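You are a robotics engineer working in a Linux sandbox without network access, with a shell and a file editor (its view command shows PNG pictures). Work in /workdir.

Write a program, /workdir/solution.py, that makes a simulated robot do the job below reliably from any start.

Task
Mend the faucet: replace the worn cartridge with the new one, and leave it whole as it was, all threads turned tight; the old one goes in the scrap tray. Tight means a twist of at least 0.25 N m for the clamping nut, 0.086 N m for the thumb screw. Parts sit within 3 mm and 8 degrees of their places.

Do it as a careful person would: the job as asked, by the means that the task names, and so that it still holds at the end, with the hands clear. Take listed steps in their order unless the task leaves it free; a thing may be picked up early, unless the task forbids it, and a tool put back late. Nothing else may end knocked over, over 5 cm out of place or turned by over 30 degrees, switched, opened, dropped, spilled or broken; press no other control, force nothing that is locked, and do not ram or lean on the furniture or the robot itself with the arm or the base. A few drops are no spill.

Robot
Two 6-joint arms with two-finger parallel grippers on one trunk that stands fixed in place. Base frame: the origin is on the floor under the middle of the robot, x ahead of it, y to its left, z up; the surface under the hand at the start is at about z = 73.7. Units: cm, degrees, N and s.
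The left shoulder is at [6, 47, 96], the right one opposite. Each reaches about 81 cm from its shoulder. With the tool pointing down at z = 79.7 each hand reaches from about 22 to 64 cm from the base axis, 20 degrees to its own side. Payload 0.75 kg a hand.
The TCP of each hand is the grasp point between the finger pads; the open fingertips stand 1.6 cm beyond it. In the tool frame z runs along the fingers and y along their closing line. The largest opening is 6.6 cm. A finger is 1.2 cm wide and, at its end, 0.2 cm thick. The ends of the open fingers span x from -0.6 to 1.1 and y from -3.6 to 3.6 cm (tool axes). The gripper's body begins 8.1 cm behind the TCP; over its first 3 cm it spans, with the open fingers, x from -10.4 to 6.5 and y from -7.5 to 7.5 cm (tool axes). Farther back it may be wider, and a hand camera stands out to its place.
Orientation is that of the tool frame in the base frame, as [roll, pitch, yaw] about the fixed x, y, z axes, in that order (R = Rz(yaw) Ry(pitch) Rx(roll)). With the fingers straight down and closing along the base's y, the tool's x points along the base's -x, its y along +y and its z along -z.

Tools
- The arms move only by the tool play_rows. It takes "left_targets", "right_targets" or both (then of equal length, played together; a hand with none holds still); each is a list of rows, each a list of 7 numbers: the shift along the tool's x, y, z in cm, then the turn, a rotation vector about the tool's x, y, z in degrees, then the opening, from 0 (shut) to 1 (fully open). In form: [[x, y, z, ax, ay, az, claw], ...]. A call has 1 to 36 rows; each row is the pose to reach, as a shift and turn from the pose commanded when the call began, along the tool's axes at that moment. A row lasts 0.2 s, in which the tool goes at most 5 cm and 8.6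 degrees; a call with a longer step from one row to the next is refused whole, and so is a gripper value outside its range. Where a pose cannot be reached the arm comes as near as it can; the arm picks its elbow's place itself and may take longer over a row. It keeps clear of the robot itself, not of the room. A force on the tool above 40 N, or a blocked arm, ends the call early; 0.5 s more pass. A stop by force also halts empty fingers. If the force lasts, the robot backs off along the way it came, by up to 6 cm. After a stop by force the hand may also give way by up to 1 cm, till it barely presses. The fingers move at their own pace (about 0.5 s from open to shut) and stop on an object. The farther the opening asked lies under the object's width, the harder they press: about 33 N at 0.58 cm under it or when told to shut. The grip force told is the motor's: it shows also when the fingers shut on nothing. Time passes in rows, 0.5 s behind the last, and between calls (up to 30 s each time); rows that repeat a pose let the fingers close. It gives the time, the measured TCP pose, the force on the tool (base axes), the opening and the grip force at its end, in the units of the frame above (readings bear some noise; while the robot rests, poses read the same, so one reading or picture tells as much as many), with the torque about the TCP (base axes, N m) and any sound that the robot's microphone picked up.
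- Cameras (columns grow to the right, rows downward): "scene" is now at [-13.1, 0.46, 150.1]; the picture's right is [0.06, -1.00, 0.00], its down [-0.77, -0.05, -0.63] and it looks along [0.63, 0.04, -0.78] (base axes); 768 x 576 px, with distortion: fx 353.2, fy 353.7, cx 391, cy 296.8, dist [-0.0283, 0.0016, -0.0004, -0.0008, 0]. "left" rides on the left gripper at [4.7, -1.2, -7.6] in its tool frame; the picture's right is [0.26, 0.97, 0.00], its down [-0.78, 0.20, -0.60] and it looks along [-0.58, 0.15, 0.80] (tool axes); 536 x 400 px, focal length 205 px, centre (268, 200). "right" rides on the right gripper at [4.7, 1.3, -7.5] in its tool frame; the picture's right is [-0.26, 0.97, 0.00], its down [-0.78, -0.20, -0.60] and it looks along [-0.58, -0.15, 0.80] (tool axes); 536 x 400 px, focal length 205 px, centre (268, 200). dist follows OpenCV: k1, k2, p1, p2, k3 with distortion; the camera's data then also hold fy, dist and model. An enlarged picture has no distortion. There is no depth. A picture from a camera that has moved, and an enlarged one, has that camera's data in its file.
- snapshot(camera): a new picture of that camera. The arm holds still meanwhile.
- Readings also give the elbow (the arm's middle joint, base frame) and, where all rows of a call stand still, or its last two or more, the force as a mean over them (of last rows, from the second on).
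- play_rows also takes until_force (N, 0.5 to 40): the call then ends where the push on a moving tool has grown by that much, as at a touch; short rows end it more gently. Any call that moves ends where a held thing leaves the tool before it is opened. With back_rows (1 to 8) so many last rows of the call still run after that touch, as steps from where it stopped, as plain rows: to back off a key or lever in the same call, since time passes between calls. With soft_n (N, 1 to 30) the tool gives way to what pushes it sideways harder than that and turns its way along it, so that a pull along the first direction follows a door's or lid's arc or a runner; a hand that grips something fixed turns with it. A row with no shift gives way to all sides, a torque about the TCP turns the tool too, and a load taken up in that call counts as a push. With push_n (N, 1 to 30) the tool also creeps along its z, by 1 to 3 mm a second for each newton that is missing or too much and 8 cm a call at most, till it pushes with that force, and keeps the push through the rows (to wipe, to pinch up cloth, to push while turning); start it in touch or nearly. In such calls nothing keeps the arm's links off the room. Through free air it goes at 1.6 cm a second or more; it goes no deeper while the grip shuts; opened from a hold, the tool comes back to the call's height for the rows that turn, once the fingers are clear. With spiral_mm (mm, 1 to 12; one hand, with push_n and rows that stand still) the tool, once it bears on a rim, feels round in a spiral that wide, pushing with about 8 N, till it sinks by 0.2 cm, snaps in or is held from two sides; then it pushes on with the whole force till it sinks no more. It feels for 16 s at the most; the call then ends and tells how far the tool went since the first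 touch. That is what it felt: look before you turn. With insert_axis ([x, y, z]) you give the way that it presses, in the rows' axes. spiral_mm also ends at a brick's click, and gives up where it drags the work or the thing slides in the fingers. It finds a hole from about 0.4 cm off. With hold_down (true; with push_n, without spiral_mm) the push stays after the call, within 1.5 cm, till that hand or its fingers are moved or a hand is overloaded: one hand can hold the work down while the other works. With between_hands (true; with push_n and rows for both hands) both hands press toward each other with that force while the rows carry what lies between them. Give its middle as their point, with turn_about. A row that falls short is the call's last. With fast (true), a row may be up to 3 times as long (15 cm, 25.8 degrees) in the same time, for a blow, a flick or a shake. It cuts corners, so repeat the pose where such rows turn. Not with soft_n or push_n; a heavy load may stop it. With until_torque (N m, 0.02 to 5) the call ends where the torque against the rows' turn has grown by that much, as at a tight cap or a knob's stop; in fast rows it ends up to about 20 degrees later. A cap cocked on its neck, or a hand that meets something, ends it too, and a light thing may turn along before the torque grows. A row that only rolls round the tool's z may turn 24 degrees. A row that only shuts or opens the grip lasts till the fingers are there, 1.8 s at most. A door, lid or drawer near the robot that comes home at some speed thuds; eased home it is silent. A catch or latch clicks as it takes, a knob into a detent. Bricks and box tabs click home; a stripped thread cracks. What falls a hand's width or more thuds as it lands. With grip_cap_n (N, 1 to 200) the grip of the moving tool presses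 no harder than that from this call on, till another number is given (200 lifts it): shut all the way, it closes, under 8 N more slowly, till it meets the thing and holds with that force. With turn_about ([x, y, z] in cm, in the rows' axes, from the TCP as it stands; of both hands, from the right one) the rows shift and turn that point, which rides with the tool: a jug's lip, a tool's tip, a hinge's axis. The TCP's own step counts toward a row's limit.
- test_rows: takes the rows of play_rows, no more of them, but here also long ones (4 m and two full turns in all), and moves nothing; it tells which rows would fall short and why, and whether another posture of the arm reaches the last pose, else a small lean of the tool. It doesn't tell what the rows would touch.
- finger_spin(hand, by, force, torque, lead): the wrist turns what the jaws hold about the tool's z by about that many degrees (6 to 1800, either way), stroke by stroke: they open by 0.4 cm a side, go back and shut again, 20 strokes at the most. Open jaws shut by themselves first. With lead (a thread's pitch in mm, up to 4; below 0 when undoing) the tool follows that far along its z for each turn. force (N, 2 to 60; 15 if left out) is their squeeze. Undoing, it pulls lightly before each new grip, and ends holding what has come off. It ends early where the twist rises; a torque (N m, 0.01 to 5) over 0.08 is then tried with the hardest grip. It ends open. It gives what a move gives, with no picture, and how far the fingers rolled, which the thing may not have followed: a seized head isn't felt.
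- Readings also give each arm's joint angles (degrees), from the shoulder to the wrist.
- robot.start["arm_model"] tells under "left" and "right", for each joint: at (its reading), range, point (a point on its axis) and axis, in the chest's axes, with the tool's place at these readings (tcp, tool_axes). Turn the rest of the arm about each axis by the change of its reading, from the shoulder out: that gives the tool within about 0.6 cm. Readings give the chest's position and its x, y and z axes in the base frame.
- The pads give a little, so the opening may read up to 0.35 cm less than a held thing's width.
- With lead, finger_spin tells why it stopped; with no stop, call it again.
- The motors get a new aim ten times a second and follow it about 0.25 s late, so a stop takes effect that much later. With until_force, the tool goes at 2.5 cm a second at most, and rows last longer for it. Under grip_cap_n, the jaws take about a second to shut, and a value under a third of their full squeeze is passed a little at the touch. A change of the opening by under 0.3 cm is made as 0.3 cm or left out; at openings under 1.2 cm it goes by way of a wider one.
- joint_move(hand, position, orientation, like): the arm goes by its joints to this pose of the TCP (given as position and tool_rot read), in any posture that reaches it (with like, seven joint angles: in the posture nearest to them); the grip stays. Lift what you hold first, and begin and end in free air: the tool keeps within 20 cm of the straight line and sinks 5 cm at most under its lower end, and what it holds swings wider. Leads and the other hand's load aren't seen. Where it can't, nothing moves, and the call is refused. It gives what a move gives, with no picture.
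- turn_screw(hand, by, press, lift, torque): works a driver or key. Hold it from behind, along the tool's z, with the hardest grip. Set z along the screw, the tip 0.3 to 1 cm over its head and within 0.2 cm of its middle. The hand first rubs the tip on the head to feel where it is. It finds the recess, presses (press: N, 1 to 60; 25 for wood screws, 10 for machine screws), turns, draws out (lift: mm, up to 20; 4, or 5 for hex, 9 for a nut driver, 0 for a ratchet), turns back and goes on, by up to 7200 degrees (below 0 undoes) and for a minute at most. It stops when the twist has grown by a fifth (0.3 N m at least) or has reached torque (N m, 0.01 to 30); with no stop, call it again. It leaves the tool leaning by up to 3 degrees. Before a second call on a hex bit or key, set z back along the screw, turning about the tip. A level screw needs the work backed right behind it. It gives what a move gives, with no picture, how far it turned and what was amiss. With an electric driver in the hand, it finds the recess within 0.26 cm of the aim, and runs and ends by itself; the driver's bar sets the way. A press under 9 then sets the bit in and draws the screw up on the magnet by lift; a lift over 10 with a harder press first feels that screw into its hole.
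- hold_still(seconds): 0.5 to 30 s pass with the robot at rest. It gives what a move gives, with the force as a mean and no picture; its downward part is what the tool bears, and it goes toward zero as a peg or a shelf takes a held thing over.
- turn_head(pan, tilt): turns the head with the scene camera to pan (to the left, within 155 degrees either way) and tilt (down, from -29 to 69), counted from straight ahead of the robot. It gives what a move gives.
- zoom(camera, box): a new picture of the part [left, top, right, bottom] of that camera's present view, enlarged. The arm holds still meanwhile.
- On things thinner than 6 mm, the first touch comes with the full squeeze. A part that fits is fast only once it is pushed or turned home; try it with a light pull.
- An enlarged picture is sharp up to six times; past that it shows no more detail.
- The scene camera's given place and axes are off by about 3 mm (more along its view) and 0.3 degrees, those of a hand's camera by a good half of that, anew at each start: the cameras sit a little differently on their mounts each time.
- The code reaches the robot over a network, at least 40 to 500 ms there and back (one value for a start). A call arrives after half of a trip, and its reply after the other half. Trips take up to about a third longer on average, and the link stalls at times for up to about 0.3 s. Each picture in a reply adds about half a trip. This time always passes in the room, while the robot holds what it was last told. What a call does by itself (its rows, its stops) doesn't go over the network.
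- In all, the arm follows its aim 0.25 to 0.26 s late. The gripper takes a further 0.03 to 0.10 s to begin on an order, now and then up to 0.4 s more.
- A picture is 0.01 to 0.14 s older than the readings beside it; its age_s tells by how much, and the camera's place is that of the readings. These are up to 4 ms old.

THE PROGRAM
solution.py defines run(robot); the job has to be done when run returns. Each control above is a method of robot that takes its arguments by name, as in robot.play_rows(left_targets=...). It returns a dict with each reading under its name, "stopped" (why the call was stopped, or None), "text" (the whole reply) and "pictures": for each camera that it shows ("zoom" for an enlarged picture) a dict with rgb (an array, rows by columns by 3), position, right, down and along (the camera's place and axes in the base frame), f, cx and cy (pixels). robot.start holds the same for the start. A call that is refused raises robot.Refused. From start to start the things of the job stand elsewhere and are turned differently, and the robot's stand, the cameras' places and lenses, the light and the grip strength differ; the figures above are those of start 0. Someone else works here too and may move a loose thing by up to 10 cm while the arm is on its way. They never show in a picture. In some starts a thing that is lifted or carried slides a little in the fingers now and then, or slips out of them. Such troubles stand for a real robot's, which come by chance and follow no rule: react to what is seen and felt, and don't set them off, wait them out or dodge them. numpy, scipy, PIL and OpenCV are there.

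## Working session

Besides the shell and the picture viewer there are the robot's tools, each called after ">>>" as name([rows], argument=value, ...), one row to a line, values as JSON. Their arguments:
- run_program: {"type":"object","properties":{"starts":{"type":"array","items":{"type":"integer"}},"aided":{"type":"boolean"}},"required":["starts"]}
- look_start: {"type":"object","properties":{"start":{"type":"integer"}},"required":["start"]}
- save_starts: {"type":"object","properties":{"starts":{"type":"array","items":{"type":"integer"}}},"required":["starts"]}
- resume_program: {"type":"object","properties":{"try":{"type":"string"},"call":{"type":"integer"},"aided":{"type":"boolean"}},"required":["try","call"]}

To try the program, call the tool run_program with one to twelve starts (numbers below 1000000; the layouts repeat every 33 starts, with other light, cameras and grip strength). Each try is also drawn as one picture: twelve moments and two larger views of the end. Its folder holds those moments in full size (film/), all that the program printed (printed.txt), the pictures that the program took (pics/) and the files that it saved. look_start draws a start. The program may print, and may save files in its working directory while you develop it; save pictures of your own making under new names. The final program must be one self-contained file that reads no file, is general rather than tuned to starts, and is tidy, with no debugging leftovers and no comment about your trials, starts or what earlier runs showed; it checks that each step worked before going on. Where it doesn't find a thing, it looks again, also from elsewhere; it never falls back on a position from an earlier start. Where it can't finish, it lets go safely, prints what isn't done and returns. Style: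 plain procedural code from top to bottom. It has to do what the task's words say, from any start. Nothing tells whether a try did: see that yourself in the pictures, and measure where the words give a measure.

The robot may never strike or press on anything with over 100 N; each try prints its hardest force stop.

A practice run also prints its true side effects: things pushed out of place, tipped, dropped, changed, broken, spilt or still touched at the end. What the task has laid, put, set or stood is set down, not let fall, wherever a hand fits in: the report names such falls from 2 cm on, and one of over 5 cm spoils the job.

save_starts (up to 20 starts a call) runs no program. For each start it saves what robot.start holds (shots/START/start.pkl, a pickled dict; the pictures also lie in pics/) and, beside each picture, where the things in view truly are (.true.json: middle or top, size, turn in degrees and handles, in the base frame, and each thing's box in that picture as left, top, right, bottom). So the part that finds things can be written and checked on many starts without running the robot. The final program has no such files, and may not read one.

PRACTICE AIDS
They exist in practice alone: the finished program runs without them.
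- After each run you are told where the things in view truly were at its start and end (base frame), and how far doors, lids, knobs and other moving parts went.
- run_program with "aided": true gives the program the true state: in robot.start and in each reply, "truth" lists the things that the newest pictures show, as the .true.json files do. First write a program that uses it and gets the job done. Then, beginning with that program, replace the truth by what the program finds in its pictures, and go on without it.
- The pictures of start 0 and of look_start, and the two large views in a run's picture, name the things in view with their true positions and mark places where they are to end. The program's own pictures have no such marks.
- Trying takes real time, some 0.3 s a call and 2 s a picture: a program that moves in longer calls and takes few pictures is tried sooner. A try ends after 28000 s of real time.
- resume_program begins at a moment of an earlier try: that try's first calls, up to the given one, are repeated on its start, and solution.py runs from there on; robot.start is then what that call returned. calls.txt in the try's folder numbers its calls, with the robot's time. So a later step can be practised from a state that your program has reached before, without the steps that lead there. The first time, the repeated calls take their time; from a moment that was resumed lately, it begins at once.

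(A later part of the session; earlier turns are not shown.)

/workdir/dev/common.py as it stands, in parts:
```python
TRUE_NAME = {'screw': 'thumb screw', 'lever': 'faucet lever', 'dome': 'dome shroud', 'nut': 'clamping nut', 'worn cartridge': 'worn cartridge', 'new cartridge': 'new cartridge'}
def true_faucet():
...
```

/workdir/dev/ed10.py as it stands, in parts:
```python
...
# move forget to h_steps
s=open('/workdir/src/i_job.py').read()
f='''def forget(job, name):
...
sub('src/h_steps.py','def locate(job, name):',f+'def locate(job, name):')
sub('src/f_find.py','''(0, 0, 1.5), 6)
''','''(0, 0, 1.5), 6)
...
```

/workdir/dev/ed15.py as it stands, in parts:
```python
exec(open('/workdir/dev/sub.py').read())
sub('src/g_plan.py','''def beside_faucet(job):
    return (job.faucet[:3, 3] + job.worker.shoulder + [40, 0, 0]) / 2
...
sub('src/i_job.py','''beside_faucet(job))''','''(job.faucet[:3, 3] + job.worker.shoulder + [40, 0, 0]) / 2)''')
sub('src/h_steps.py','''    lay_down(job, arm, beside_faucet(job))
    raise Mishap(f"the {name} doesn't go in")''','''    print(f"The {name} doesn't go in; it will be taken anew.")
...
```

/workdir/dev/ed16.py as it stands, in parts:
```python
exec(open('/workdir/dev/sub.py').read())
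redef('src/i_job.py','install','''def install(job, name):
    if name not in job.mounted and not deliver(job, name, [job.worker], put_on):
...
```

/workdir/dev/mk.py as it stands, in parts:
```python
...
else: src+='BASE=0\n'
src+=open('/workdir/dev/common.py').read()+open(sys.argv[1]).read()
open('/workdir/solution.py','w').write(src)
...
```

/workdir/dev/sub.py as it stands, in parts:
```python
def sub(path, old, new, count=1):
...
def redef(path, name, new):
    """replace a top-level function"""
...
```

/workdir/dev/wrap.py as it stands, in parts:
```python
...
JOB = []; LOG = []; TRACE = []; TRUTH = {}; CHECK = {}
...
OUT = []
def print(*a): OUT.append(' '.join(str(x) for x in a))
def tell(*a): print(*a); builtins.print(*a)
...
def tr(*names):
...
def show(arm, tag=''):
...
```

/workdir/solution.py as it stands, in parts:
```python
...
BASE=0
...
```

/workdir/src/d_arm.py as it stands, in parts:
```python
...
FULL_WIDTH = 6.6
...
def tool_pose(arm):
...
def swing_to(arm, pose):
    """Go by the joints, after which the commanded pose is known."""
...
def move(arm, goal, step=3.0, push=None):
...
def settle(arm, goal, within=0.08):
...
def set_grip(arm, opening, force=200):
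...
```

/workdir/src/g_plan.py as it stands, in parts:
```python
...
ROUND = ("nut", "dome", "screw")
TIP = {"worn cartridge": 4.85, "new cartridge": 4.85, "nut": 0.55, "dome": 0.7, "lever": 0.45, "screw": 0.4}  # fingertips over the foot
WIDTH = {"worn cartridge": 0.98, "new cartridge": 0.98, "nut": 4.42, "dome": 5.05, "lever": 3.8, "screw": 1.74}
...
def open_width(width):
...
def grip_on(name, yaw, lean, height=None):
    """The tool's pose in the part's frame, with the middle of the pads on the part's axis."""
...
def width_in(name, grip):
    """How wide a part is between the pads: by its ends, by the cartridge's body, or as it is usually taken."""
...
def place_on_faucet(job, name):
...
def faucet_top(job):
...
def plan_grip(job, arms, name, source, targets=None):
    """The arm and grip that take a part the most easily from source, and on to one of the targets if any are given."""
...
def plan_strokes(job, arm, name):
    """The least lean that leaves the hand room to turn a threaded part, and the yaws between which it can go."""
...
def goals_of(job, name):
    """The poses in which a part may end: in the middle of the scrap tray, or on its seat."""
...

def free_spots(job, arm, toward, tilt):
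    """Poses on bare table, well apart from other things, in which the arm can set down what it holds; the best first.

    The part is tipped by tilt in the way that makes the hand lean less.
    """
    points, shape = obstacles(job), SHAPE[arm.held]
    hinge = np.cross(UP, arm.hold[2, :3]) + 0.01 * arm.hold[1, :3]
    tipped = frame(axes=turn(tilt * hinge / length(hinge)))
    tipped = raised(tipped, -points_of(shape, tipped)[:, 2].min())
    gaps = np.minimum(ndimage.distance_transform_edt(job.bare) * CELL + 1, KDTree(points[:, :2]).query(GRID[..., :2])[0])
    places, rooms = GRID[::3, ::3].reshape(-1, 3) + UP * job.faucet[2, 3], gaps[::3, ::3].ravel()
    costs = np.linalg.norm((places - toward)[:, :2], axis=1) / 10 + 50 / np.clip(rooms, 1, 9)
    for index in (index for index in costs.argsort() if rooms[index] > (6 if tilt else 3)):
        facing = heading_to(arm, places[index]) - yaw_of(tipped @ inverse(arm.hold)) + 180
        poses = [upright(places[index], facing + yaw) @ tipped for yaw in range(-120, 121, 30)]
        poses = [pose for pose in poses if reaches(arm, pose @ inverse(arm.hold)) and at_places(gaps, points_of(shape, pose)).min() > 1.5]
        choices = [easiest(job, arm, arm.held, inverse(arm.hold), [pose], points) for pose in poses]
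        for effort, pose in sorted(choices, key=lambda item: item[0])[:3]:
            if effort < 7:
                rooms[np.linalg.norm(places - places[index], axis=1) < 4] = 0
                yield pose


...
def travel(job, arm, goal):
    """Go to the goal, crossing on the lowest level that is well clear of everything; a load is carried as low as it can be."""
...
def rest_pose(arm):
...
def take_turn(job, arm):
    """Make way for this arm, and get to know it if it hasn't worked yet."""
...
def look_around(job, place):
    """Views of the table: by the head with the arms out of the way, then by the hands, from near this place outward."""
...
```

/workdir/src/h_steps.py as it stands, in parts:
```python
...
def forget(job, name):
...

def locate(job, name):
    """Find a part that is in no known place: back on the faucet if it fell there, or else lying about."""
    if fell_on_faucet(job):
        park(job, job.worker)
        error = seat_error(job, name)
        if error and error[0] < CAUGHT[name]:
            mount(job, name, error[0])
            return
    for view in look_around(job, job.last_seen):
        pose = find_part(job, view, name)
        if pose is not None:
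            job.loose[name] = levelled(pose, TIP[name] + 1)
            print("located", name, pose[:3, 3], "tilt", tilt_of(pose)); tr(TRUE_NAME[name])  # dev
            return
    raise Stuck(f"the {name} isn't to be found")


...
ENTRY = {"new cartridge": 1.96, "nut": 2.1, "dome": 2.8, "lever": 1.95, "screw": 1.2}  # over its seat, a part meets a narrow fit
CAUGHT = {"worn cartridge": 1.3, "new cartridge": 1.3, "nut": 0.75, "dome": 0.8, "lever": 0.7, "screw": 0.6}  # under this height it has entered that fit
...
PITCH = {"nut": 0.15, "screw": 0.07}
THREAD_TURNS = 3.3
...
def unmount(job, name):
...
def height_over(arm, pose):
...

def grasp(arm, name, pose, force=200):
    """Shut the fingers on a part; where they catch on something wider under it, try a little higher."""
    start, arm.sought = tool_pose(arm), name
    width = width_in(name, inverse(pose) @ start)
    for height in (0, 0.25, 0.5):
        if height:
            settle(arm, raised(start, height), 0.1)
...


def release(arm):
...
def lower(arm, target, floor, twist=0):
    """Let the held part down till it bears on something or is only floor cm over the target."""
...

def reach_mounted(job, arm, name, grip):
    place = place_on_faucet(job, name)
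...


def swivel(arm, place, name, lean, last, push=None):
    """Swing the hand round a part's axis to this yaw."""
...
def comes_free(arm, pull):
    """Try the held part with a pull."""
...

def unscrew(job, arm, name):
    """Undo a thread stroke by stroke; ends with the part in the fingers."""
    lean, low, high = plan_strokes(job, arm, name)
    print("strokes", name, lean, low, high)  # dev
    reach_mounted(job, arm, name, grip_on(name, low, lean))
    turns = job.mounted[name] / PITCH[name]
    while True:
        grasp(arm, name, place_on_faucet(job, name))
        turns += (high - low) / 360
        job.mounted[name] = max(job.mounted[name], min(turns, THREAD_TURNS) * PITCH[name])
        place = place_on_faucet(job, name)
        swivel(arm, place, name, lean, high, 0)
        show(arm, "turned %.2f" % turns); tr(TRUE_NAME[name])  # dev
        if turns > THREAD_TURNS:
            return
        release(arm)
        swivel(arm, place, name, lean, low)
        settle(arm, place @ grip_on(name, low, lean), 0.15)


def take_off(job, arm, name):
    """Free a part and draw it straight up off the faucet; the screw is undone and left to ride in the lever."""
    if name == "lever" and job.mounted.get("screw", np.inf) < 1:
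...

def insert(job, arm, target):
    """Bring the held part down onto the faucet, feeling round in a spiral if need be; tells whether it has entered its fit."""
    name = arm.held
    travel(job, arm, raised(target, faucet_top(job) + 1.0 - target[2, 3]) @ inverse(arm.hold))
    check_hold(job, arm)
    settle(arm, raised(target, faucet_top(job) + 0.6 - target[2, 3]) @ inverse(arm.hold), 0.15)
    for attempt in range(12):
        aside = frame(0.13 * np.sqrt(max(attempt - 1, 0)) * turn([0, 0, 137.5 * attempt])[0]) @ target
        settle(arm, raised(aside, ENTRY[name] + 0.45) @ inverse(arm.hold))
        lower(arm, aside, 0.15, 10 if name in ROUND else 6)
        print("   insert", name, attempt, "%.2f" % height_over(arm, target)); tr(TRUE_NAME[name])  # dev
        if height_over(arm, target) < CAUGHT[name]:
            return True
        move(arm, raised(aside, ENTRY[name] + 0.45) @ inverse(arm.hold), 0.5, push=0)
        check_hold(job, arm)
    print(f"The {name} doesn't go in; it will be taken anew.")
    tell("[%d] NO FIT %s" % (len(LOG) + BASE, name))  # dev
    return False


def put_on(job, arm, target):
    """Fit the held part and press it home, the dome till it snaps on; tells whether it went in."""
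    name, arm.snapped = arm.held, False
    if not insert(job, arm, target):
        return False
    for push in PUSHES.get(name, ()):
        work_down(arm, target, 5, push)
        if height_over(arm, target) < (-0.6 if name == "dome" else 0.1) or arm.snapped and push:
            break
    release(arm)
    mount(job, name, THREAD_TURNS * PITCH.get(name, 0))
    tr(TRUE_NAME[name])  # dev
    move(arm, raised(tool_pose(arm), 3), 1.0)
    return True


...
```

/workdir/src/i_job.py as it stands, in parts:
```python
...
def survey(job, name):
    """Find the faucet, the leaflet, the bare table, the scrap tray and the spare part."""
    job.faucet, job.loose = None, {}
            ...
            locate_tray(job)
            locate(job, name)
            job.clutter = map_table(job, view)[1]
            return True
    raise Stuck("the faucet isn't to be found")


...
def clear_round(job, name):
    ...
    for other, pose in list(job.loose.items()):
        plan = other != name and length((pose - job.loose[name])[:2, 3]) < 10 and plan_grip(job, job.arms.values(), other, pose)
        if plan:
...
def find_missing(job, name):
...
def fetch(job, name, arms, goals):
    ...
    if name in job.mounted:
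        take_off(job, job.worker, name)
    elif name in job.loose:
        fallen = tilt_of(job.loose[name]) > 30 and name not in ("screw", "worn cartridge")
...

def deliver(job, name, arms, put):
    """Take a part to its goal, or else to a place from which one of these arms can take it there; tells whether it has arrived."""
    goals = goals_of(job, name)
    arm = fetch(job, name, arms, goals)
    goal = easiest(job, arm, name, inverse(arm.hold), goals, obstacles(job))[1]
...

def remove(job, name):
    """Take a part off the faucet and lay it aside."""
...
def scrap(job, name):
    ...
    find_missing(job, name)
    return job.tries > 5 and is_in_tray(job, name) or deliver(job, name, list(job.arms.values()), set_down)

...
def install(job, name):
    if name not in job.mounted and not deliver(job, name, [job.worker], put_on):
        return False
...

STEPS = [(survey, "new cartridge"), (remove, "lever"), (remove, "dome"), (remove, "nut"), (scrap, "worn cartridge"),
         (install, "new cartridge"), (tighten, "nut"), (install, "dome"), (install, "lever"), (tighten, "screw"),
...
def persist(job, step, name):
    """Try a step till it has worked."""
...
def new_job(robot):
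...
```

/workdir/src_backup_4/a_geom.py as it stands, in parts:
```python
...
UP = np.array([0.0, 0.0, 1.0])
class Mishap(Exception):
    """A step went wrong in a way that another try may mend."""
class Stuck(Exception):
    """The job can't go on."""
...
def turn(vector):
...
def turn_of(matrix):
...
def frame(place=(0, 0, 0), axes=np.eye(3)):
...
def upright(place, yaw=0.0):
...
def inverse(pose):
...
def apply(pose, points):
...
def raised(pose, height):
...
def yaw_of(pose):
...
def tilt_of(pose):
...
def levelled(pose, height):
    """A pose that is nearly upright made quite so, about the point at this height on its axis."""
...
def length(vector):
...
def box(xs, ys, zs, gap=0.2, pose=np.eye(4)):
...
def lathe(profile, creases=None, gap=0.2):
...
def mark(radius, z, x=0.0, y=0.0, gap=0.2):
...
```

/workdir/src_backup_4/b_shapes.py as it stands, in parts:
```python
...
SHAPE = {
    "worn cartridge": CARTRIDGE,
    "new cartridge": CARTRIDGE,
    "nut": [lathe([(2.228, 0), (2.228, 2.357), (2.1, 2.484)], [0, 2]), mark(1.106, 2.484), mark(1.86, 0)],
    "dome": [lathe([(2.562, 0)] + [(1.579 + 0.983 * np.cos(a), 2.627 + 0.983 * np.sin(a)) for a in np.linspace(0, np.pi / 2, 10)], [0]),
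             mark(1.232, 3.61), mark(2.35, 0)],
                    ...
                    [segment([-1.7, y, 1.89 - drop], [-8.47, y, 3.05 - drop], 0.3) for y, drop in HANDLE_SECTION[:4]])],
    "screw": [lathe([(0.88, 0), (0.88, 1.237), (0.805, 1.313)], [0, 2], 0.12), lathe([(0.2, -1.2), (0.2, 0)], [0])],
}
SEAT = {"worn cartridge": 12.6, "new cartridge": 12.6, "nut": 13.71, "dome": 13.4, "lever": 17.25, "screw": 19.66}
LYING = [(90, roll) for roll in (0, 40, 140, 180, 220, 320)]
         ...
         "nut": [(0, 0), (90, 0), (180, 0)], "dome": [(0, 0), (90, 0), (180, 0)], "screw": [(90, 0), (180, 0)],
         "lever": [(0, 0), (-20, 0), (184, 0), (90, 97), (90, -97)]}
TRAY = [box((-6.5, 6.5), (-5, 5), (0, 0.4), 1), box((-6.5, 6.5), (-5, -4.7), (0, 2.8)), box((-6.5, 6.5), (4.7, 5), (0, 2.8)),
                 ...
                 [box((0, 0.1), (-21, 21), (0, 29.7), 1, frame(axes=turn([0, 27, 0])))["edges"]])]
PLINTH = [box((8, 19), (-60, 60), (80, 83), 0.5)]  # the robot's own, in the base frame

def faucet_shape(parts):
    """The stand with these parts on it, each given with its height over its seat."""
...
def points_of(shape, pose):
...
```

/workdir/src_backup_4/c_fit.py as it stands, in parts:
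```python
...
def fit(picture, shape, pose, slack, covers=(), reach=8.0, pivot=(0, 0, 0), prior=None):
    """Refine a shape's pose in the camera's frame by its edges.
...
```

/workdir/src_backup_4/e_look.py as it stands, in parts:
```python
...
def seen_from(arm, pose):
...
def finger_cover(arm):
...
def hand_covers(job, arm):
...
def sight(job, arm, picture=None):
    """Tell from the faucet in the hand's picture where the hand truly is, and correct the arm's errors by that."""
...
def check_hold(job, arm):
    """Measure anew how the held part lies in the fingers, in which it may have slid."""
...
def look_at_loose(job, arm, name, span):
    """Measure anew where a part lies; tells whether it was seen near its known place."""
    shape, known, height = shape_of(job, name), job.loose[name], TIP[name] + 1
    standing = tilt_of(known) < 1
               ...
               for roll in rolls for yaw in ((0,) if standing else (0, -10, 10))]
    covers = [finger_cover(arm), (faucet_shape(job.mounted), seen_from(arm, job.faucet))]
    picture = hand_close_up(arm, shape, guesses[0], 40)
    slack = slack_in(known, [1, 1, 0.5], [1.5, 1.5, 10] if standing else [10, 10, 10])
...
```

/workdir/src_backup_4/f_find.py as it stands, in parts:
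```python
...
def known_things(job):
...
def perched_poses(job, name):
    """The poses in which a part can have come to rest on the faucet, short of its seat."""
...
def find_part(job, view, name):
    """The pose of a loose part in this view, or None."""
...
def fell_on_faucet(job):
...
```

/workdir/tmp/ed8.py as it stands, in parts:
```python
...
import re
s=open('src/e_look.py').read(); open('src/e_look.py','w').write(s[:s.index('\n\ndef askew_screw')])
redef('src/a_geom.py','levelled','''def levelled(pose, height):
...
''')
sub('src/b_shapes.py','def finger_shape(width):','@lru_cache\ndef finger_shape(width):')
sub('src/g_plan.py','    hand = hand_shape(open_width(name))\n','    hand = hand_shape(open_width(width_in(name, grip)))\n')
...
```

View /workdir/tmp/a.png

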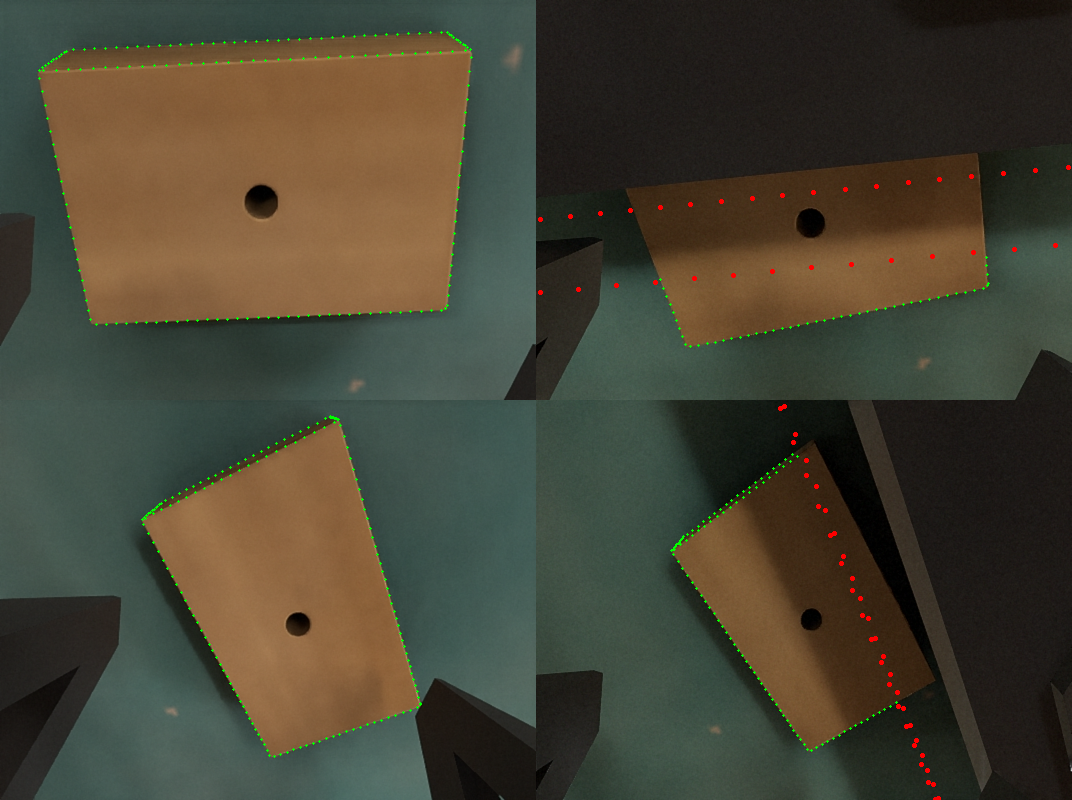

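```bash
cd /workdir && cp -r src src_backup_5 && cat > dev/ed17.py <<'EOF'
exec(open('/workdir/dev/sub.py').read())
sub('src/b_shapes.py','''lathe([(0.2, -1.2), (0.2, 0)], [0])],
''','''lathe([(0.2, -1.2), (0.2, 0)], [0])],
    "block": [box((-2.25, 2.25), (-3.5, 3.5), (0, 2.2)), mark(0.3, 2.2, gap=0.08)],
''')
sub('src/b_shapes.py','''(90, 97), (90, -97)]}''','''(90, 97), (90, -97)], "block": [(0, 0)]}''')
sub('src/b_shapes.py','''box((8, 19), (-60, 60), (80, 83), 0.5)''','''box((8, 18.2), (-60, 60), (80, 84), 0.3)''')
sub('src/e_look.py','''job.loose[name], TIP[name] + 1''','''job.loose[name], TIP.get(name, 1.2) + 1''')
sub('src/e_look.py','''    covers = [finger_cover(arm), (faucet_shape(job.mounted), seen_from(arm, job.faucet))]
''','''    covers = hand_covers(job, arm) + [(other, seen_from(arm, pose)) for other, pose in known_things(job) if pose is not known]
''')
sub('src/g_plan.py','''def free_spots(''','''def block_goals(job):
    return [job.loose["block"] @ upright(UP * 2.2, yaw) for yaw in range(0, 360, 20)]


def free_spots(''')
sub('src/h_steps.py','''def locate(job, name):
    """Find a part that is in no known place: back on the faucet if it fell there, or else lying about."""
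''','''def look_for(job, name, views):
    """Tells whether a loose thing was found in one of these views."""
    for view in views:
        pose = find_part(job, view, name)
        if pose is not None:
            job.loose[name] = levelled(pose, TIP.get(name, 1.2) + 1)
            print("located", name, pose[:3, 3], "tilt", tilt_of(pose)); tr(TRUE_NAME[name])  # dev
            return True
    return False


def locate_block(job):
    return "block" in job.loose or look_for(job, "block", islice(look_around(job, apply(job.faucet, [-15, 20, 0])), 5))


def locate(job, name):
    """Find a part that is in no known place: back on the faucet if it fell there, or else lying about."""
''')
sub('src/h_steps.py','''    for view in look_around(job, job.last_seen):
        pose = find_part(job, view, name)
        if pose is not None:
            job.loose[name] = levelled(pose, TIP[name] + 1)
            print("located", name, pose[:3, 3], "tilt", tilt_of(pose)); tr(TRUE_NAME[name])  # dev
            return
    raise Stuck(f"the {name} isn't to be found")''','''    if name == "screw":
        job.loose.pop("block", None)
        locate_block(job)
    if not look_for(job, name, look_around(job, job.last_seen)):
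        raise Stuck(f"the {name} isn't to be found")''')
sub('src/f_find.py','''    if fell_on_faucet(job):
        choices.append(perched_poses(job, name))
''','''    if name in SEAT and fell_on_faucet(job):
        choices.append(perched_poses(job, name))
    if name == "screw" and "block" in job.loose:
        choices.append(block_goals(job)[:1])
''')
redef('src/h_steps.py','unscrew','''def unscrew(job, arm, name):
    """Undo a thread stroke by stroke, unless it is undone already."""
    turns = job.mounted.get(name, np.inf) / PITCH[name]
    if turns > THREAD_TURNS - 0.01:
        return
    lean, low, high = plan_strokes(job, arm, name)
    print("strokes", name, lean, low, high)  # dev
    reach_mounted(job, arm, name, grip_on(name, low, lean))
    while True:
        grasp(arm, name, place_on_faucet(job, name))
        turns += (high - low) / 360
        job.mounted[name] = min(turns, THREAD_TURNS) * PITCH[name]
        place = place_on_faucet(job, name)
        swivel(arm, place, name, lean, high, 0)
        show(arm, "turned %.2f" % turns); tr(TRUE_NAME[name])  # dev
        release(arm)
        if turns > THREAD_TURNS:
            break
        swivel(arm, place, name, lean, low)
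        settle(arm, place @ grip_on(name, low, lean), 0.15)
    move(arm, over_faucet(job, name, grip_on(name, high, lean)), 1.0)
''')
redef('src/h_steps.py','reach_mounted','''def over_faucet(job, name, grip):
    """The pose of a grip on a mounted part, raised till the fingertips are clear of the faucet's top."""
    place = place_on_faucet(job, name)
    return raised(place @ grip, max(faucet_top(job) + 1.2 - place[2, 3] - TIP[name], 2))


def reach_mounted(job, arm, name, grip):
    above, goal = over_faucet(job, name, grip), place_on_faucet(job, name) @ grip
    take_turn(job, arm)
    set_grip(arm, FULL_WIDTH)
    travel(job, arm, above)
    sight(job, arm)
    set_grip(arm, open_width(WIDTH[name] + (1.2 if name == "screw" else 0)))
    settle(arm, above, 0.2)
    arm.sought = name
    move(arm, goal, 1.0)
    settle(arm, goal, 0.12)
''')
redef('src/h_steps.py','take_off','''def take_off(job, name, goals=None):
    """Free a part and draw it straight up off the faucet, if possible with a grip that can take it on to one of the goals."""
    thread = "screw" if name == "lever" and "screw" in job.mounted else name
    if thread in PITCH:
        unscrew(job, job.worker, thread)
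    place, arms = place_on_faucet(job, name), job.arms.values() if name == "screw" else [job.worker]
    plan = goals and plan_grip(job, arms, name, place, goals) or plan_grip(job, [job.worker], name, place)
    if not plan:
        raise Stuck(f"the {name} is out of reach")
    arm, grip = plan
    reach_mounted(job, arm, name, grip)
    grasp(arm, name, place)
    if not any(comes_free(arm, pull) for pull in range(1, 7 if name in ("nut", "lever", "screw") else 27, 5)):
        job.mounted[thread] = 0.0
        raise Mishap(f"the {name} doesn't come off")
    unmount(job, name)
    place = upright(place[:3, 3], yaw_of(tool_pose(arm) @ arm.hold))
    for pull in (0, 0, 0, 5, 10, 15):
        if height_over(arm, place) < 1.5:
            move(arm, raised(place, height_over(arm, place) + 1.2) @ inverse(arm.hold), 0.4, push=-pull)
    move(arm, clear_of_faucet(job, arm, place, 1.2), 0.6, push=0)
    check_hold(job, arm)
    tr(TRUE_NAME[name])  # dev
''')
sub('src/h_steps.py','''def grasp(arm''','''def clear_of_faucet(job, arm, place, gap):
    """The tool's pose that holds its part straight over this place, with this gap to the faucet's top."""
    return raised(place, faucet_top(job) + gap - points_of(SHAPE[arm.held], place)[:, 2].min()) @ inverse(arm.hold)


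def grasp(arm''')
redef('src/h_steps.py','pick_up','''def confirm(job, arm, name, span):
    """Have the hand's camera make sure of a loose thing's place."""
    expected = job.loose[name]
    if not look_at_loose(job, arm, name, span):
        forget(job, name)
        raise Mishap(f"the {name} is no longer where it was")
    if length((job.loose[name] - expected)[:2, 3]) > 2.5 or length(turn_of(inverse(expected) @ job.loose[name])) > 25:
        raise Mishap(f"the {name} lies otherwise than it seemed")


def pick_up(job, arm, name, grip):
    take_turn(job, arm)
    set_grip(arm, FULL_WIDTH)
    travel(job, arm, raised(job.loose[name] @ grip, 5.5))
    confirm(job, arm, name, 70)
    set_grip(arm, open_width(width_in(name, grip)))
    settle(arm, raised(job.loose[name] @ grip, 4), 0.25)
    move(arm, raised(job.loose[name] @ grip, 0.5), 1.0)
    confirm(job, arm, name, 30)
    settle(arm, job.loose[name] @ grip, 0.12)
    grasp(arm, name, job.loose[name])
    del job.loose[name]
    move(arm, raised(tool_pose(arm), 3), 0.5, push=0)
    check_hold(job, arm)
    tr(TRUE_NAME[name])  # dev
''')
redef('src/h_steps.py','insert','''def insert(job, arm, target):
    """Bring the held part down from over its target, feeling round in a spiral if need be; tells whether it has entered its fit."""
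    name = arm.held
    for attempt in range(12):
        aside = frame(0.13 * np.sqrt(max(attempt - 1, 0)) * turn([0, 0, 137.5 * attempt])[0]) @ target
        settle(arm, raised(aside, ENTRY[name] + 0.45) @ inverse(arm.hold))
        lower(arm, aside, 0.15, 10 if name in ROUND else 6)
        print("   insert", name, attempt, "%.2f" % height_over(arm, target)); tr(TRUE_NAME[name])  # dev
        if height_over(arm, target) < CAUGHT[name]:
            return True
        move(arm, raised(aside, ENTRY[name] + 0.45) @ inverse(arm.hold), 0.5, push=0)
        check_hold(job, arm)
    print(f"The {name} doesn't go in; it will be taken anew.")
    tell("[%d] NO FIT %s" % (len(LOG) + BASE, name))  # dev
    return False


def stand_in_block(job, arm, target):
    """Stand the held screw in the hole of the drilled block; tells whether it went in."""
    within = inverse(job.loose["block"]) @ target
    travel(job, arm, raised(target, 4.5) @ inverse(arm.hold))
    check_hold(job, arm)
    confirm(job, arm, "block", 70)
    settle(arm, raised(job.loose["block"] @ within, 2) @ inverse(arm.hold), 0.2)
    confirm(job, arm, "block", 30)
    target = job.loose["block"] @ within
    if not insert(job, arm, target):
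        return False
    release(arm)
    job.loose["screw"] = target
    move(arm, raised(tool_pose(arm), 4), 1.0)
    tr("thumb screw", "drilled block")  # dev
    return True
''')
sub('src/h_steps.py','''    name, arm.snapped = arm.held, False
''','''    name, arm.snapped = arm.held, False
    travel(job, arm, clear_of_faucet(job, arm, target, 1.0))
    check_hold(job, arm)
    settle(arm, clear_of_faucet(job, arm, target, 0.6), 0.15)
''')
sub('src/i_job.py','''"""Find the faucet, the leaflet, the bare table, the scrap tray and the spare part."""''','''"""Find the faucet, the leaflet, the bare table, the scrap tray, the spare part and the drilled block."""''')
sub('src/i_job.py','''            locate(job, name)
            job.clutter''','''            locate(job, name)
            locate_block(job)
            job.clutter''')
sub('src/i_job.py','''plan = other != name and''','''plan = other not in (name, "block") and''')
sub('src/i_job.py','''        take_off(job, job.worker, name)
    elif''','''        take_off(job, name, goals)
    elif''')
s=open('/workdir/src/i_job.py').read().replace('take_off(job, job.worker, name)','take_off(job, name)'); open('/workdir/src/i_job.py','w').write(s)
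sub('src/i_job.py','''def deliver(job, name, arms, put):''','''def deliver(job, name, goals, arms, put):''')
sub('src/i_job.py','''    goals = goals_of(job, name)
    arm = fetch''','''    arm = fetch''')
sub('src/i_job.py','''deliver(job, name, list(job.arms.values()), set_down)''','''deliver(job, name, goals_of(job, name), job.arms.values(), set_down)''')
sub('src/i_job.py','''    if name not in job.mounted and not deliver(job, name, [job.worker], put_on):''','''    arms = job.arms.values() if name == "screw" else [job.worker]
    if name not in job.mounted and not deliver(job, name, goals_of(job, name), arms, put_on):''')
sub('src/i_job.py','''def remove(job, name):''','''def stow(job, name):
    """Undo the screw and stand it in the drilled block; where no hand gets it there, it is left to ride in the lever."""
    unscrew(job, job.worker, name)
    find_missing(job, name)
    goals = locate_block(job) and block_goals(job)
    if name in job.mounted and not (goals and plan_grip(job, job.arms.values(), name, place_on_faucet(job, name), goals)):
        return True
    return deliver(job, name, goals, job.arms.values(), stand_in_block) if goals else install(job, name)


def remove(job, name):''')
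sub('src/i_job.py','''(survey, "new cartridge"), (remove''','''(survey, "new cartridge"), (stow, "screw"), (remove''')
s=open('/workdir/dev/common.py').read().replace("TRUE_NAME = {","TRUE_NAME = {'block': 'drilled block', "); open('/workdir/dev/common.py','w').write(s)
EOF
python3 dev/ed17.py && cat > dev/x22.py <<'EOF'
def main(robot):
    job = new_job(robot); JOB[:] = [job]
    for arm in job.arms.values(): swing_to(arm, rest_pose(arm))
    s0 = np.array(TRUTH['thumb screw']['centre'])
    persist(job, survey, 'new cartridge')
    tell('block', len(LOG), job.loose['block'][:3, 3] if 'block' in job.loose else None)
    def st(ref):
        s = TRUTH['thumb screw']; n = sum('insert screw' in l for l in OUT[st.n:]); st.n = len(OUT)
        return '(%d,%d,%d)/%d x%d' % (*np.round((np.array(s['centre']) - ref) * 10), s['tilt'], n)
    st.n = 0; res = []
    try:
        for k in range(4):
            persist(job, stow, 'screw')
            if 'screw' in job.mounted: tell('riding'); break
            res.append('B' + st(TRUTH['drilled block']['centre']))
            persist(job, install, 'screw')
            res.append('F' + st(s0))
            if len(LOG) > 400: break
    finally: tell(*res)
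EOF
python3 dev/mk.py dev/x22.py; grep -n "TRUE_NAME =" dev/*.py | cut -c1-90
```

```text
dev/common.py:1:TRUE_NAME = {'block': 'drilled block', 'screw': 'thumb screw', 'lever': 'f
dev/ed17.py:219:s=open('/workdir/dev/common.py').read().replace("TRUE_NAME = {","TRUE_NAME
```

>>> run_program(starts=[42,39,26,4,28,37,48,24], aided=true)

```text
start 42: the program ran to its end; ended at 490 s after 292 calls; force stops 0; side effects: none; picture: runs/048_start42/film.png
truly, at the start (base frame, cm): new cartridge middle [41.6, 0.9, 76.7], turned -126.0 degrees; faucet lever middle [38.1, 15.0, 92.1], turned -87.0 degrees; dome shroud middle [41.4, 15.1, 88.6], turned -87.0 degrees; thumb screw middle [41.4, 15.1, 93.1], turned -87.0 degrees; scrap top [41.0, -16.9, 73.8], turned 3.0 degrees; scrap tray middle [41.0, -16.9, 74.8], turned 3.0 degrees; drilled block middle [25.5, 34.4, 74.5], turned -87.0 degrees
truly, at the end (base frame, cm): new cartridge middle [41.6, 0.9, 76.7], turned -126.0 degrees; faucet lever middle [38.1, 14.9, 92.0], turned -87.0 degrees; dome shroud middle [41.4, 15.1, 88.6], turned -87.0 degrees; thumb screw middle [41.4, 15.1, 93.3], turned -35.0 degrees; scrap top [41.0, -16.9, 73.8], turned 3.0 degrees; drilled block middle [25.9, 34.2, 74.5], turned -87.0 degrees; dehumidifier switch middle [51.9, -45.4, 72.6], turned to -0.0 degrees (shut 0.0, open 50.0)
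truly, parts that move: dehumidifier switch turns from 0 (shut) to 50 (open) degrees: -0 at the start, -0 to -0 on the way, -0 at the end
block 17 [25.76 34.88 73.18]
B(0,0,11)/0 x1 F(0,0,2)/0 x1 B(0,0,11)/0 x1 F(0,0,2)/0 x1 B(1,0,11)/0 x1 F(0,0,2)/0 x1 B(1,-1,11)/0 x1 F(0,0,2)/0 x1
calls 292 pictures 63 real 425 s

start 39: the program ran to its end; ended at 482 s after 319 calls; force stops 0; side effects: none; picture: runs/048_start39/film.png
truly, at the start (base frame, cm): new cartridge middle [38.8, -5.7, 77.2], turned 153.0 degrees; faucet lever middle [41.8, 6.2, 92.7], turned -104.0 degrees; dome shroud middle [45.0, 5.4, 89.1], turned -104.0 degrees; thumb screw middle [45.0, 5.4, 93.6], turned -104.0 degrees; scrap top [32.6, -18.7, 74.3], turned -52.0 degrees; scrap tray middle [32.6, -18.7, 75.3], turned -52.0 degrees; drilled block middle [35.4, 28.5, 75.0], turned -104.0 degrees
truly, at the end (base frame, cm): new cartridge middle [38.8, -5.7, 77.2], turned 153.0 degrees; faucet lever middle [41.7, 6.2, 92.5], turned -104.0 degrees; dome shroud middle [45.0, 5.4, 89.1], turned -104.0 degrees; thumb screw middle [45.0, 5.4, 93.9], turned 134.0 degrees; scrap top [32.6, -18.7, 74.3], turned -52.0 degrees; dehumidifier switch middle [37.1, -55.6, 73.1], turned to -0.0 degrees (shut 0.0, open 50.0); drilled block middle [35.4, 28.3, 75.0], turned -104.0 degrees
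truly, parts that move: dehumidifier switch turns from 0 (shut) to 50 (open) degrees: -0 at the start, -0 to -0 on the way, -0 at the end
block 17 [35.62 28.8  73.18]
B(-1,1,12)/0 x1 F(0,0,3)/0 x1 B(1,-1,12)/0 x1 F(0,0,3)/0 x1 B(1,0,12)/0 x1 F(0,0,3)/0 x1 B(0,-1,12)/0 x1 F(0,0,3)/0 x1
calls 319 pictures 63 real 441 s

start 26: the program ran to its end; ended at 934 s after 996 calls; force stops 0; side effects: none; picture: runs/048_start26/film.png
truly, at the start (base frame, cm): new cartridge middle [31.4, 3.0, 78.1], turned 100.0 degrees; faucet lever middle [34.5, 23.0, 93.6], turned -83.0 degrees; dome shroud middle [37.8, 23.4, 90.0], turned -83.0 degrees; thumb screw middle [37.8, 23.4, 94.5], turned -83.0 degrees; scrap top [39.6, -8.6, 75.2], turned 7.0 degrees; drilled block middle [20.5, 41.5, 75.9], turned -83.0 degrees
truly, at the end (base frame, cm): new cartridge middle [31.4, 3.0, 78.1], turned 100.0 degrees; faucet lever middle [34.5, 23.0, 93.4], turned -83.0 degrees; dome shroud middle [37.8, 23.4, 90.0], turned -83.0 degrees; thumb screw middle [38.3, 22.4, 95.4], turned 62.0 degrees; scrap top [39.6, -8.6, 75.2], turned 7.0 degrees; scrap tray middle [39.6, -8.6, 76.2], turned 7.0 degrees; dehumidifier switch middle [52.5, -36.3, 74.0], turned to -0.0 degrees (shut 0.0, open 50.0); drilled block middle [20.9, 41.5, 75.9], turned -83.0 degrees; humidity dial middle [55.8, -59.0, 73.8], turned to 0.0 degrees (shut 0.0, open 180.0)
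truly, parts that move: dehumidifier switch turns from 0 (shut) to 50 (open) degrees: -0 at the start, -0 to -0 on the way, -0 at the end; humidity dial turns from 0 (shut) to 180 (open) degrees: 0 at the start, 0 to 0 on the way, 0 at the end
block 34 [20.7  41.74 74.42]
[178] MISHAP the screw is no longer where it was
[242] MISHAP the screw is no longer where it was
[343] MISHAP the screw isn't on the faucet
[412] MISHAP the screw lies out of reach
[445] MISHAP the screw lies out of reach
[501] MISHAP the screw lies out of reach
[554] MISHAP the screw lies out of reach
[595] MISHAP the screw lies out of reach
[694] MISHAP the screw is no longer where it was
[725] MISHAP the screw lies out of reach
[810] MISHAP the fingers didn't get hold of the screw
[817] MISHAP the screw is no longer where it was
[918] MISHAP the screw is no longer where it was
[996] MISHAP the screw is no longer where it was
B(0,-1,12)/0 x2 F(0,0,3)/0 x1 B(0,0,20)/90 x1
Traceback (most recent call last):
  File "solution.py", line 1753, in run
    try: main(Logged(robot))
         ~~~~^^^^^^^^^^^^^^^
  File "solution.py", line 1782, in main
    persist(job, install, 'screw')
    ~~~~~~~^^^^^^^^^^^^^^^^^^^^^^^
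  File "solution.py", line 1664, in persist
    raise Stuck("too many tries failed")
<run_path>.Stuck: too many tries failed

calls 996 pictures 692 real 1071 s

start 4: the program ran to its end; ended at 474 s after 320 calls; force stops 0; side effects: none; picture: runs/048_start4/film.png
truly, at the start (base frame, cm): new cartridge middle [43.4, -14.9, 76.5], turned -100.0 degrees; faucet lever middle [43.8, 0.0, 92.0], turned -126.0 degrees; dome shroud middle [46.5, -2.0, 88.4], turned -126.0 degrees; thumb screw middle [46.5, -2.0, 93.0], turned -126.0 degrees; scrap top [28.3, -23.1, 73.6], turned -146.0 degrees; scrap tray middle [28.3, -23.1, 74.6], turned -146.0 degrees; leaflet middle [57.1, -21.5, 86.5], turned -125.0 degrees
truly, at the end (base frame, cm): new cartridge middle [43.4, -14.9, 76.5], turned -100.0 degrees; faucet lever middle [43.8, 0.0, 91.8], turned -126.0 degrees; dome shroud middle [46.5, -2.0, 88.4], turned -126.0 degrees; thumb screw middle [46.5, -1.9, 93.2], turned -53.0 degrees; scrap top [28.3, -23.1, 73.6], turned -146.0 degrees; leaflet middle [57.1, -21.5, 86.5], turned -125.0 degrees; drilled block middle [45.8, 23.2, 74.3], turned -127.0 degrees; scrap tray middle [28.3, -23.1, 74.6], turned -146.0 degrees
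block 18 [46.79 23.17 72.71]
B(0,0,12)/0 x1 F(0,0,2)/0 x1 B(1,0,12)/0 x1 F(0,0,2)/0 x1 B(0,0,12)/0 x1 F(0,0,2)/0 x1 B(0,1,12)/0 x1 F(0,1,2)/0 x1
calls 320 pictures 67 real 432 s

start 28: the program ran to its end; ended at 313 s after 270 calls; force stops 0; side effects: none; picture: runs/048_start28/film.png
truly, at the start (base frame, cm): new cartridge middle [28.8, 14.8, 77.7], turned -137.0 degrees; faucet lever middle [33.8, 29.0, 93.2], turned -84.0 degrees; dome shroud middle [37.1, 29.4, 89.6], turned -84.0 degrees; thumb screw middle [37.1, 29.4, 94.2], turned -84.0 degrees; scrap top [41.7, 9.7, 74.8], turned -112.0 degrees
truly, at the end (base frame, cm): new cartridge middle [28.8, 14.8, 77.7], turned -137.0 degrees; faucet lever middle [33.9, 29.0, 93.2], turned -84.0 degrees; dome shroud middle [37.1, 29.4, 89.6], turned -84.0 degrees; thumb screw middle [38.3, 28.6, 95.0], turned 54.0 degrees; scrap top [41.7, 9.7, 74.8], turned -112.0 degrees; drilled block middle [22.0, 47.9, 75.5], turned -78.0 degrees; humidity dial middle [53.3, -53.5, 73.5], turned to 0.0 degrees (shut 0.0, open 180.0)
truly, parts that move: humidity dial turns from 0 (shut) to 180 (open) degrees: 0 at the start, 0 to 0 on the way, 0 at the end
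block 32 [20.69 48.39 74.16]
[115] MISHAP the fingers didn't get hold of the screw
[125] MISHAP the fingers didn't get hold of the screw
[135] MISHAP the fingers didn't get hold of the screw
[169] MISHAP the screw isn't on the faucet
[198] MISHAP the screw lies out of reach
[206] MISHAP the screw lies out of reach
[214] MISHAP the screw lies out of reach
[222] MISHAP the screw lies out of reach
[230] MISHAP the screw lies out of reach
[238] MISHAP the screw lies out of reach
[246] MISHAP the screw lies out of reach
[254] MISHAP the screw lies out of reach
[262] MISHAP the screw lies out of reach
[270] MISHAP the screw lies out of reach
B(-1,0,12)/0 x1
Traceback (most recent call last):
  File "solution.py", line 1753, in run
    try: main(Logged(robot))
         ~~~~^^^^^^^^^^^^^^^
  File "solution.py", line 1782, in main
    persist(job, install, 'screw')
    ~~~~~~~^^^^^^^^^^^^^^^^^^^^^^^
  File "solution.py", line 1664, in persist
    raise Stuck("too many tries failed")
<run_path>.Stuck: too many tries failed

calls 270 pictures 126 real 335 s

start 37: the program ran to its end; ended at 176 s after 154 calls; force stops 0; side effects: none; picture: runs/048_start37/film.png
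truly, at the start (base frame, cm): new cartridge middle [41.3, 20.2, 76.9], turned -55.0 degrees; faucet lever middle [31.0, 30.9, 92.3], turned -81.0 degrees; dome shroud middle [34.2, 31.5, 88.7], turned -81.0 degrees; thumb screw middle [34.2, 31.5, 93.3], turned -81.0 degrees; scrap top [36.3, 3.7, 74.0], turned -101.0 degrees; humidity dial middle [55.0, -50.3, 72.6], turned to 0.0 degrees (shut 0.0, open 180.0); dehumidifier switch middle [51.0, -27.7, 72.8], turned to -0.0 degrees (shut 0.0, open 50.0); leaflet middle [55.6, 25.1, 86.8], turned -80.0 degrees; drilled block middle [16.4, 48.9, 74.7], turned -81.0 degrees
truly, at the end (base frame, cm): new cartridge middle [41.3, 20.2, 76.9], turned -55.0 degrees; faucet lever middle [31.0, 30.9, 92.3], turned -81.0 degrees; dome shroud middle [34.2, 31.5, 88.7], turned -81.0 degrees; thumb screw middle [34.2, 31.5, 93.3], turned -81.0 degrees; scrap top [36.3, 3.7, 74.0], turned -101.0 degrees; leaflet middle [55.6, 25.1, 86.8], turned -80.0 degrees; scrap tray middle [36.3, 3.7, 75.0], turned -101.0 degrees
truly, parts that move: humidity dial turns from 0 (shut) to 180 (open) degrees: 0 at the start, 0 to 0 on the way, 0 at the end; dehumidifier switch turns from 0 (shut) to 50 (open) degrees: -0 at the start, -0 to -0 on the way, -0 at the end
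block 56 [56.45 44.29 73.17]
[63] MISHAP something holds the hand up
[70] MISHAP something holds the hand up
[77] MISHAP something holds the hand up
[84] MISHAP something holds the hand up
[91] MISHAP something holds the hand up
[98] MISHAP something holds the hand up
[105] MISHAP something holds the hand up
[112] MISHAP something holds the hand up
[119] MISHAP something holds the hand up
[126] MISHAP something holds the hand up
[133] MISHAP something holds the hand up
[140] MISHAP something holds the hand up
[147] MISHAP something holds the hand up
[154] MISHAP something holds the hand up

Traceback (most recent call last):
  File "solution.py", line 1753, in run
    try: main(Logged(robot))
         ~~~~^^^^^^^^^^^^^^^
  File "solution.py", line 1779, in main
    persist(job, stow, 'screw')
    ~~~~~~~^^^^^^^^^^^^^^^^^^^^
  File "solution.py", line 1664, in persist
    raise Stuck("too many tries failed")
<run_path>.Stuck: too many tries failed

calls 154 pictures 57 real 153 s

start 48: the program ran to its end; ended at 524 s after 331 calls; force stops 0; side effects: none; picture: runs/048_start48/film.png
truly, at the start (base frame, cm): new cartridge middle [48.9, -7.7, 78.0], turned -68.0 degrees; faucet lever middle [52.4, 8.0, 93.4], turned -121.0 degrees; dome shroud middle [55.3, 6.3, 89.8], turned -121.0 degrees; thumb screw middle [55.3, 6.3, 94.4], turned -121.0 degrees; scrap top [36.3, -15.3, 75.1], turned 27.0 degrees; scrap tray middle [36.3, -15.3, 76.1], turned 27.0 degrees; leaflet middle [61.0, -24.6, 88.0], turned -134.0 degrees
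truly, at the end (base frame, cm): new cartridge middle [48.9, -7.7, 78.0], turned -68.0 degrees; faucet lever middle [52.4, 8.0, 93.3], turned -121.0 degrees; dome shroud middle [55.3, 6.3, 89.8], turned -121.0 degrees; thumb screw middle [55.3, 6.3, 94.6], turned 151.0 degrees; scrap top [36.3, -15.3, 75.1], turned 27.0 degrees; dehumidifier switch middle [30.4, -49.9, 73.9], turned to -0.0 degrees (shut 0.0, open 50.0); humidity dial middle [19.2, -70.0, 73.7], turned to 0.0 degrees (shut 0.0, open 180.0)
truly, parts that move: dehumidifier switch turns from 0 (shut) to 50 (open) degrees: -0 at the start, -0 to -0 on the way, -0 at the end; humidity dial turns from 0 (shut) to 180 (open) degrees: 0 at the start, 0 to 0 on the way, 0 at the end
block 18 [52.71 30.84 73.83]
B(2,0,11)/0 x1 F(-1,-1,2)/0 x1 B(1,0,11)/0 x1 F(0,0,2)/0 x1 B(0,-1,11)/0 x1 F(-1,0,2)/0 x1 B(0,1,11)/0 x1 F(0,0,2)/0 x1
calls 331 pictures 64 real 471 s

start 24: the program ran to its end; ended at 501 s after 315 calls; force stops 0; side effects: none; picture: runs/048_start24/film.png
truly, at the start (base frame, cm): new cartridge middle [34.2, -6.4, 77.8], turned 149.0 degrees; faucet lever middle [37.1, 9.8, 93.2], turned -82.0 degrees; dome shroud middle [40.4, 10.2, 89.6], turned -82.0 degrees; thumb screw middle [40.4, 10.2, 94.2], turned -82.0 degrees; scrap top [42.9, -21.7, 74.9], turned 8.0 degrees; drilled block middle [22.8, 28.0, 75.6], turned -82.0 degrees; scrap tray middle [42.9, -21.7, 75.9], turned 8.0 degrees
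truly, at the end (base frame, cm): new cartridge middle [34.2, -6.4, 77.8], turned 149.0 degrees; faucet lever middle [37.1, 9.7, 93.1], turned -82.0 degrees; dome shroud middle [40.4, 10.2, 89.6], turned -82.0 degrees; thumb screw middle [40.4, 10.2, 94.4], turned 171.0 degrees; scrap top [42.9, -21.7, 74.9], turned 8.0 degrees; drilled block middle [22.8, 27.5, 75.6], turned -82.0 degrees; scrap tray middle [42.9, -21.7, 75.9], turned 8.0 degrees
block 17 [23.41 28.72 74.06]
B(1,-1,11)/0 x1 F(0,0,2)/0 x1 B(0,-1,11)/0 x1 F(0,0,2)/0 x1 B(1,-1,11)/0 x1 F(0,0,2)/0 x1 B(0,0,11)/0 x1 F(0,0,2)/0 x1
calls 315 pictures 63 real 434 s
```

```bash
cd /workdir && grep -v "match\|spots\|true\|turned\|grasp screw" runs/048_start37/dev.txt | sed -n 1,24p | cut -c1-150; grep "match block" runs/048_start37/dev.txt | awk '$3>0.4'; echo; for s in 42 39 26 4 28 48 24; do grep "match block" runs/048_start$s/dev.txt | awk '$3>0.4{printf "%s ",$3}' | cut -c1-40; echo; done; echo == 26; n=$(grep -n "checkpoint .* stow" runs/048_start26/dev.txt | sed -n 2p | cut -d: -f1); sed -n "$n,$((n+30))p" runs/048_start26/dev.txt | cut -c1-150
```

```text
== checkpoint 2 survey new cartridge
faucet [0.16 0.13 0.16 0.13] [0.16 0.06 0.05 0.07]
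faucet [0.57 0.3  0.48 0.29] [0.63 0.36 0.38 0.35]
leaflet 0.84
tray 1.29 [37.   3.5] 80.0
located new cartridge [41.89 20.17 72.25] tilt 0.7440179010376734
   sight 0.68 [-0.62  0.6   0.38  0.67  4.17 -0.58] [ 0.01  0.    0.   -0.    0.17 -0.03]
   sight 0.69 [ 0.01  0.14  0.01 -0.14  0.39  0.17] [ 0.    0.    0.   -0.04  0.12  0.06]
   sight 0.70 [-0.12 -0.01 -0.02  0.12 -0.07 -0.12] [-0.02 -0.   -0.01  0.03 -0.02 -0.07]
located block [56.5  44.14 73.18] tilt 3.9677748373852992
block 56 [56.45 44.29 73.17]
== checkpoint 56 stow screw
strokes screw 0 -128 52
   sight 0.75 [ 0.01 -0.01 -0.01 -0.05 -0.09 -0.05] [ 0.   -0.   -0.   -0.03 -0.05 -0.04]
   settle 2 [-0.33 -0.84  1.25]
   settle 3 [-0.17 -1.01  1.48]
Trying again: something holds the hand up
[63] MISHAP something holds the hand up
== checkpoint 63 stow screw
strokes screw 0 -128 52
   sight 0.74 [-0.   -0.02  0.01  0.04 -0.06 -0.02] [-0.   -0.01  0.    0.02 -0.04 -0.02]
   settle 2 [-0.19 -0.99  1.53]
   settle 3 [-0.34 -1.03  1.23]
Trying again: something holds the hand up
   match block 0.42 [71.15 61.86 74.06]
   match block 0.58 [56.5  44.14 73.18]
   match block 0.47 [59.19 44.58 72.74]

0.86 

0.86 

0.47 0.49 0.51 0.51 0.50 0.50 0.51 0.50 

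0.42 0.85 

0.46 0.50 0.44 0.64 0.64 0.64 0.64 0.64 

0.79 

0.72 

== 26
== checkpoint 142 stow screw
   sight 0.69 [-0.04 -0.05  0.01 -0.18 -0.23  0.11] [-0.03 -0.03  0.   -0.11 -0.18  0.06]
[148] grasp screw t 205.5 [38.37 23.3  96.97] z [-34.46   8.1 ] yaw -13.6 F [4.01, -2.19, 5.54] T [0.25, 0.19, -0.03] w 1.63 33.3
[149] pulled 1 0.50 t 206.9 [38.35 23.34 97.48] z [-34.84   8.15] yaw -13.8 F [-3.9, 2.5, -5.6] T [-0.09, -0.34, 0.02] w 1.63 32.9
     true thumb screw [37.7, 23.4, 95.2] 85.0 0 [94.0, 96.5]
   hold screw 0.80 [-0.94 -0.01  2.17] change [-0.01 -0.01  0.  ] [ 0.01 -0.44 -0.01]
     true thumb screw [37.7, 23.4, 97.2] 85.0 1 [95.9, 98.4]
   hold screw 0.67 [-0.77  0.02  2.34] change [0.17 0.03 0.17] [-0.74 10.73 -0.45]
   loose block 0.84 [20.92 41.54 74.83] change [0.28 0.05 0.01] [ 0.23 -0.8   0.17]
   loose block 0.94 [20.83 41.56 74.83] change [-0.05  0.03  0.  ] [0.16 0.2  0.08]
      down 0 0 [-0.1   0.04  1.35] [-5.9, 1.5, 4.5] [20.8, 41.5, 78.6]
      down 0 0 [-0.07 -0.01  1.08] [0.8, 0.8, 5.3] [20.8, 41.5, 78.3]
      down 0 0 [-0.18  0.01  0.98] [-0.8, -0.5, 17.6] [20.7, 41.4, 78.3]
      down 0 0 [-0.31 -0.01  0.92] [0.3, -1.0, 19.5] [20.7, 41.4, 78.2]
      down 10 0 [-0.16  0.    0.79] [5.3, -0.9, 2.9] [20.9, 41.5, 78.2]
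      down 0 0 [-0.24 -0.02  0.75] [0.5, -0.2, 13.1] [20.9, 41.5, 78.2]
      down 10 0 [ 0.08 -0.    0.52] [9.0, -2.9, -5.4] [21.4, 41.5, 78.1]
      down 0 0 [-0.11 -0.04  0.32] [0.9, -0.6, 8.6] [21.3, 41.5, 78.0]
      down 0 0 [-0.08 -0.03  0.09] [1.9, -0.5, 10.3] [21.4, 41.5, 77.9]
   insert screw 0 0.09
     true thumb screw [21.4, 41.5, 77.9] 104.0 51 [76.3, 79.5]
     true thumb screw [20.9, 41.5, 77.9] 95.0 90 [76.8, 79.0]
     true drilled block [20.9, 41.5, 75.9] -83.0 0 [74.8, 77.0]
== checkpoint 171 install screw
   loose screw 0.43 [20.4  41.51 77.6 ] change [-0.44 -0.04  0.57] [-0.48  1.74  0.1 ]
   loose screw 0.35 [20.4  41.52 77.46] change [-0.04 -0.   -0.14] [-0.36 -0.1   0.02]
Trying again: the screw is no longer where it was
[178] MISHAP the screw is no longer where it was
== checkpoint 178 install screw
   spots [(0.29, array([23.5 , 40.  , 74.81])), (0.15, array([43.5 , 32.5 , 80.94])), (0.1, array([32.  , -5.5 , 74.81])), (0.1, array([32.  , -6.  , 
   match block 0.40 [20.4  40.72 73.65]
```

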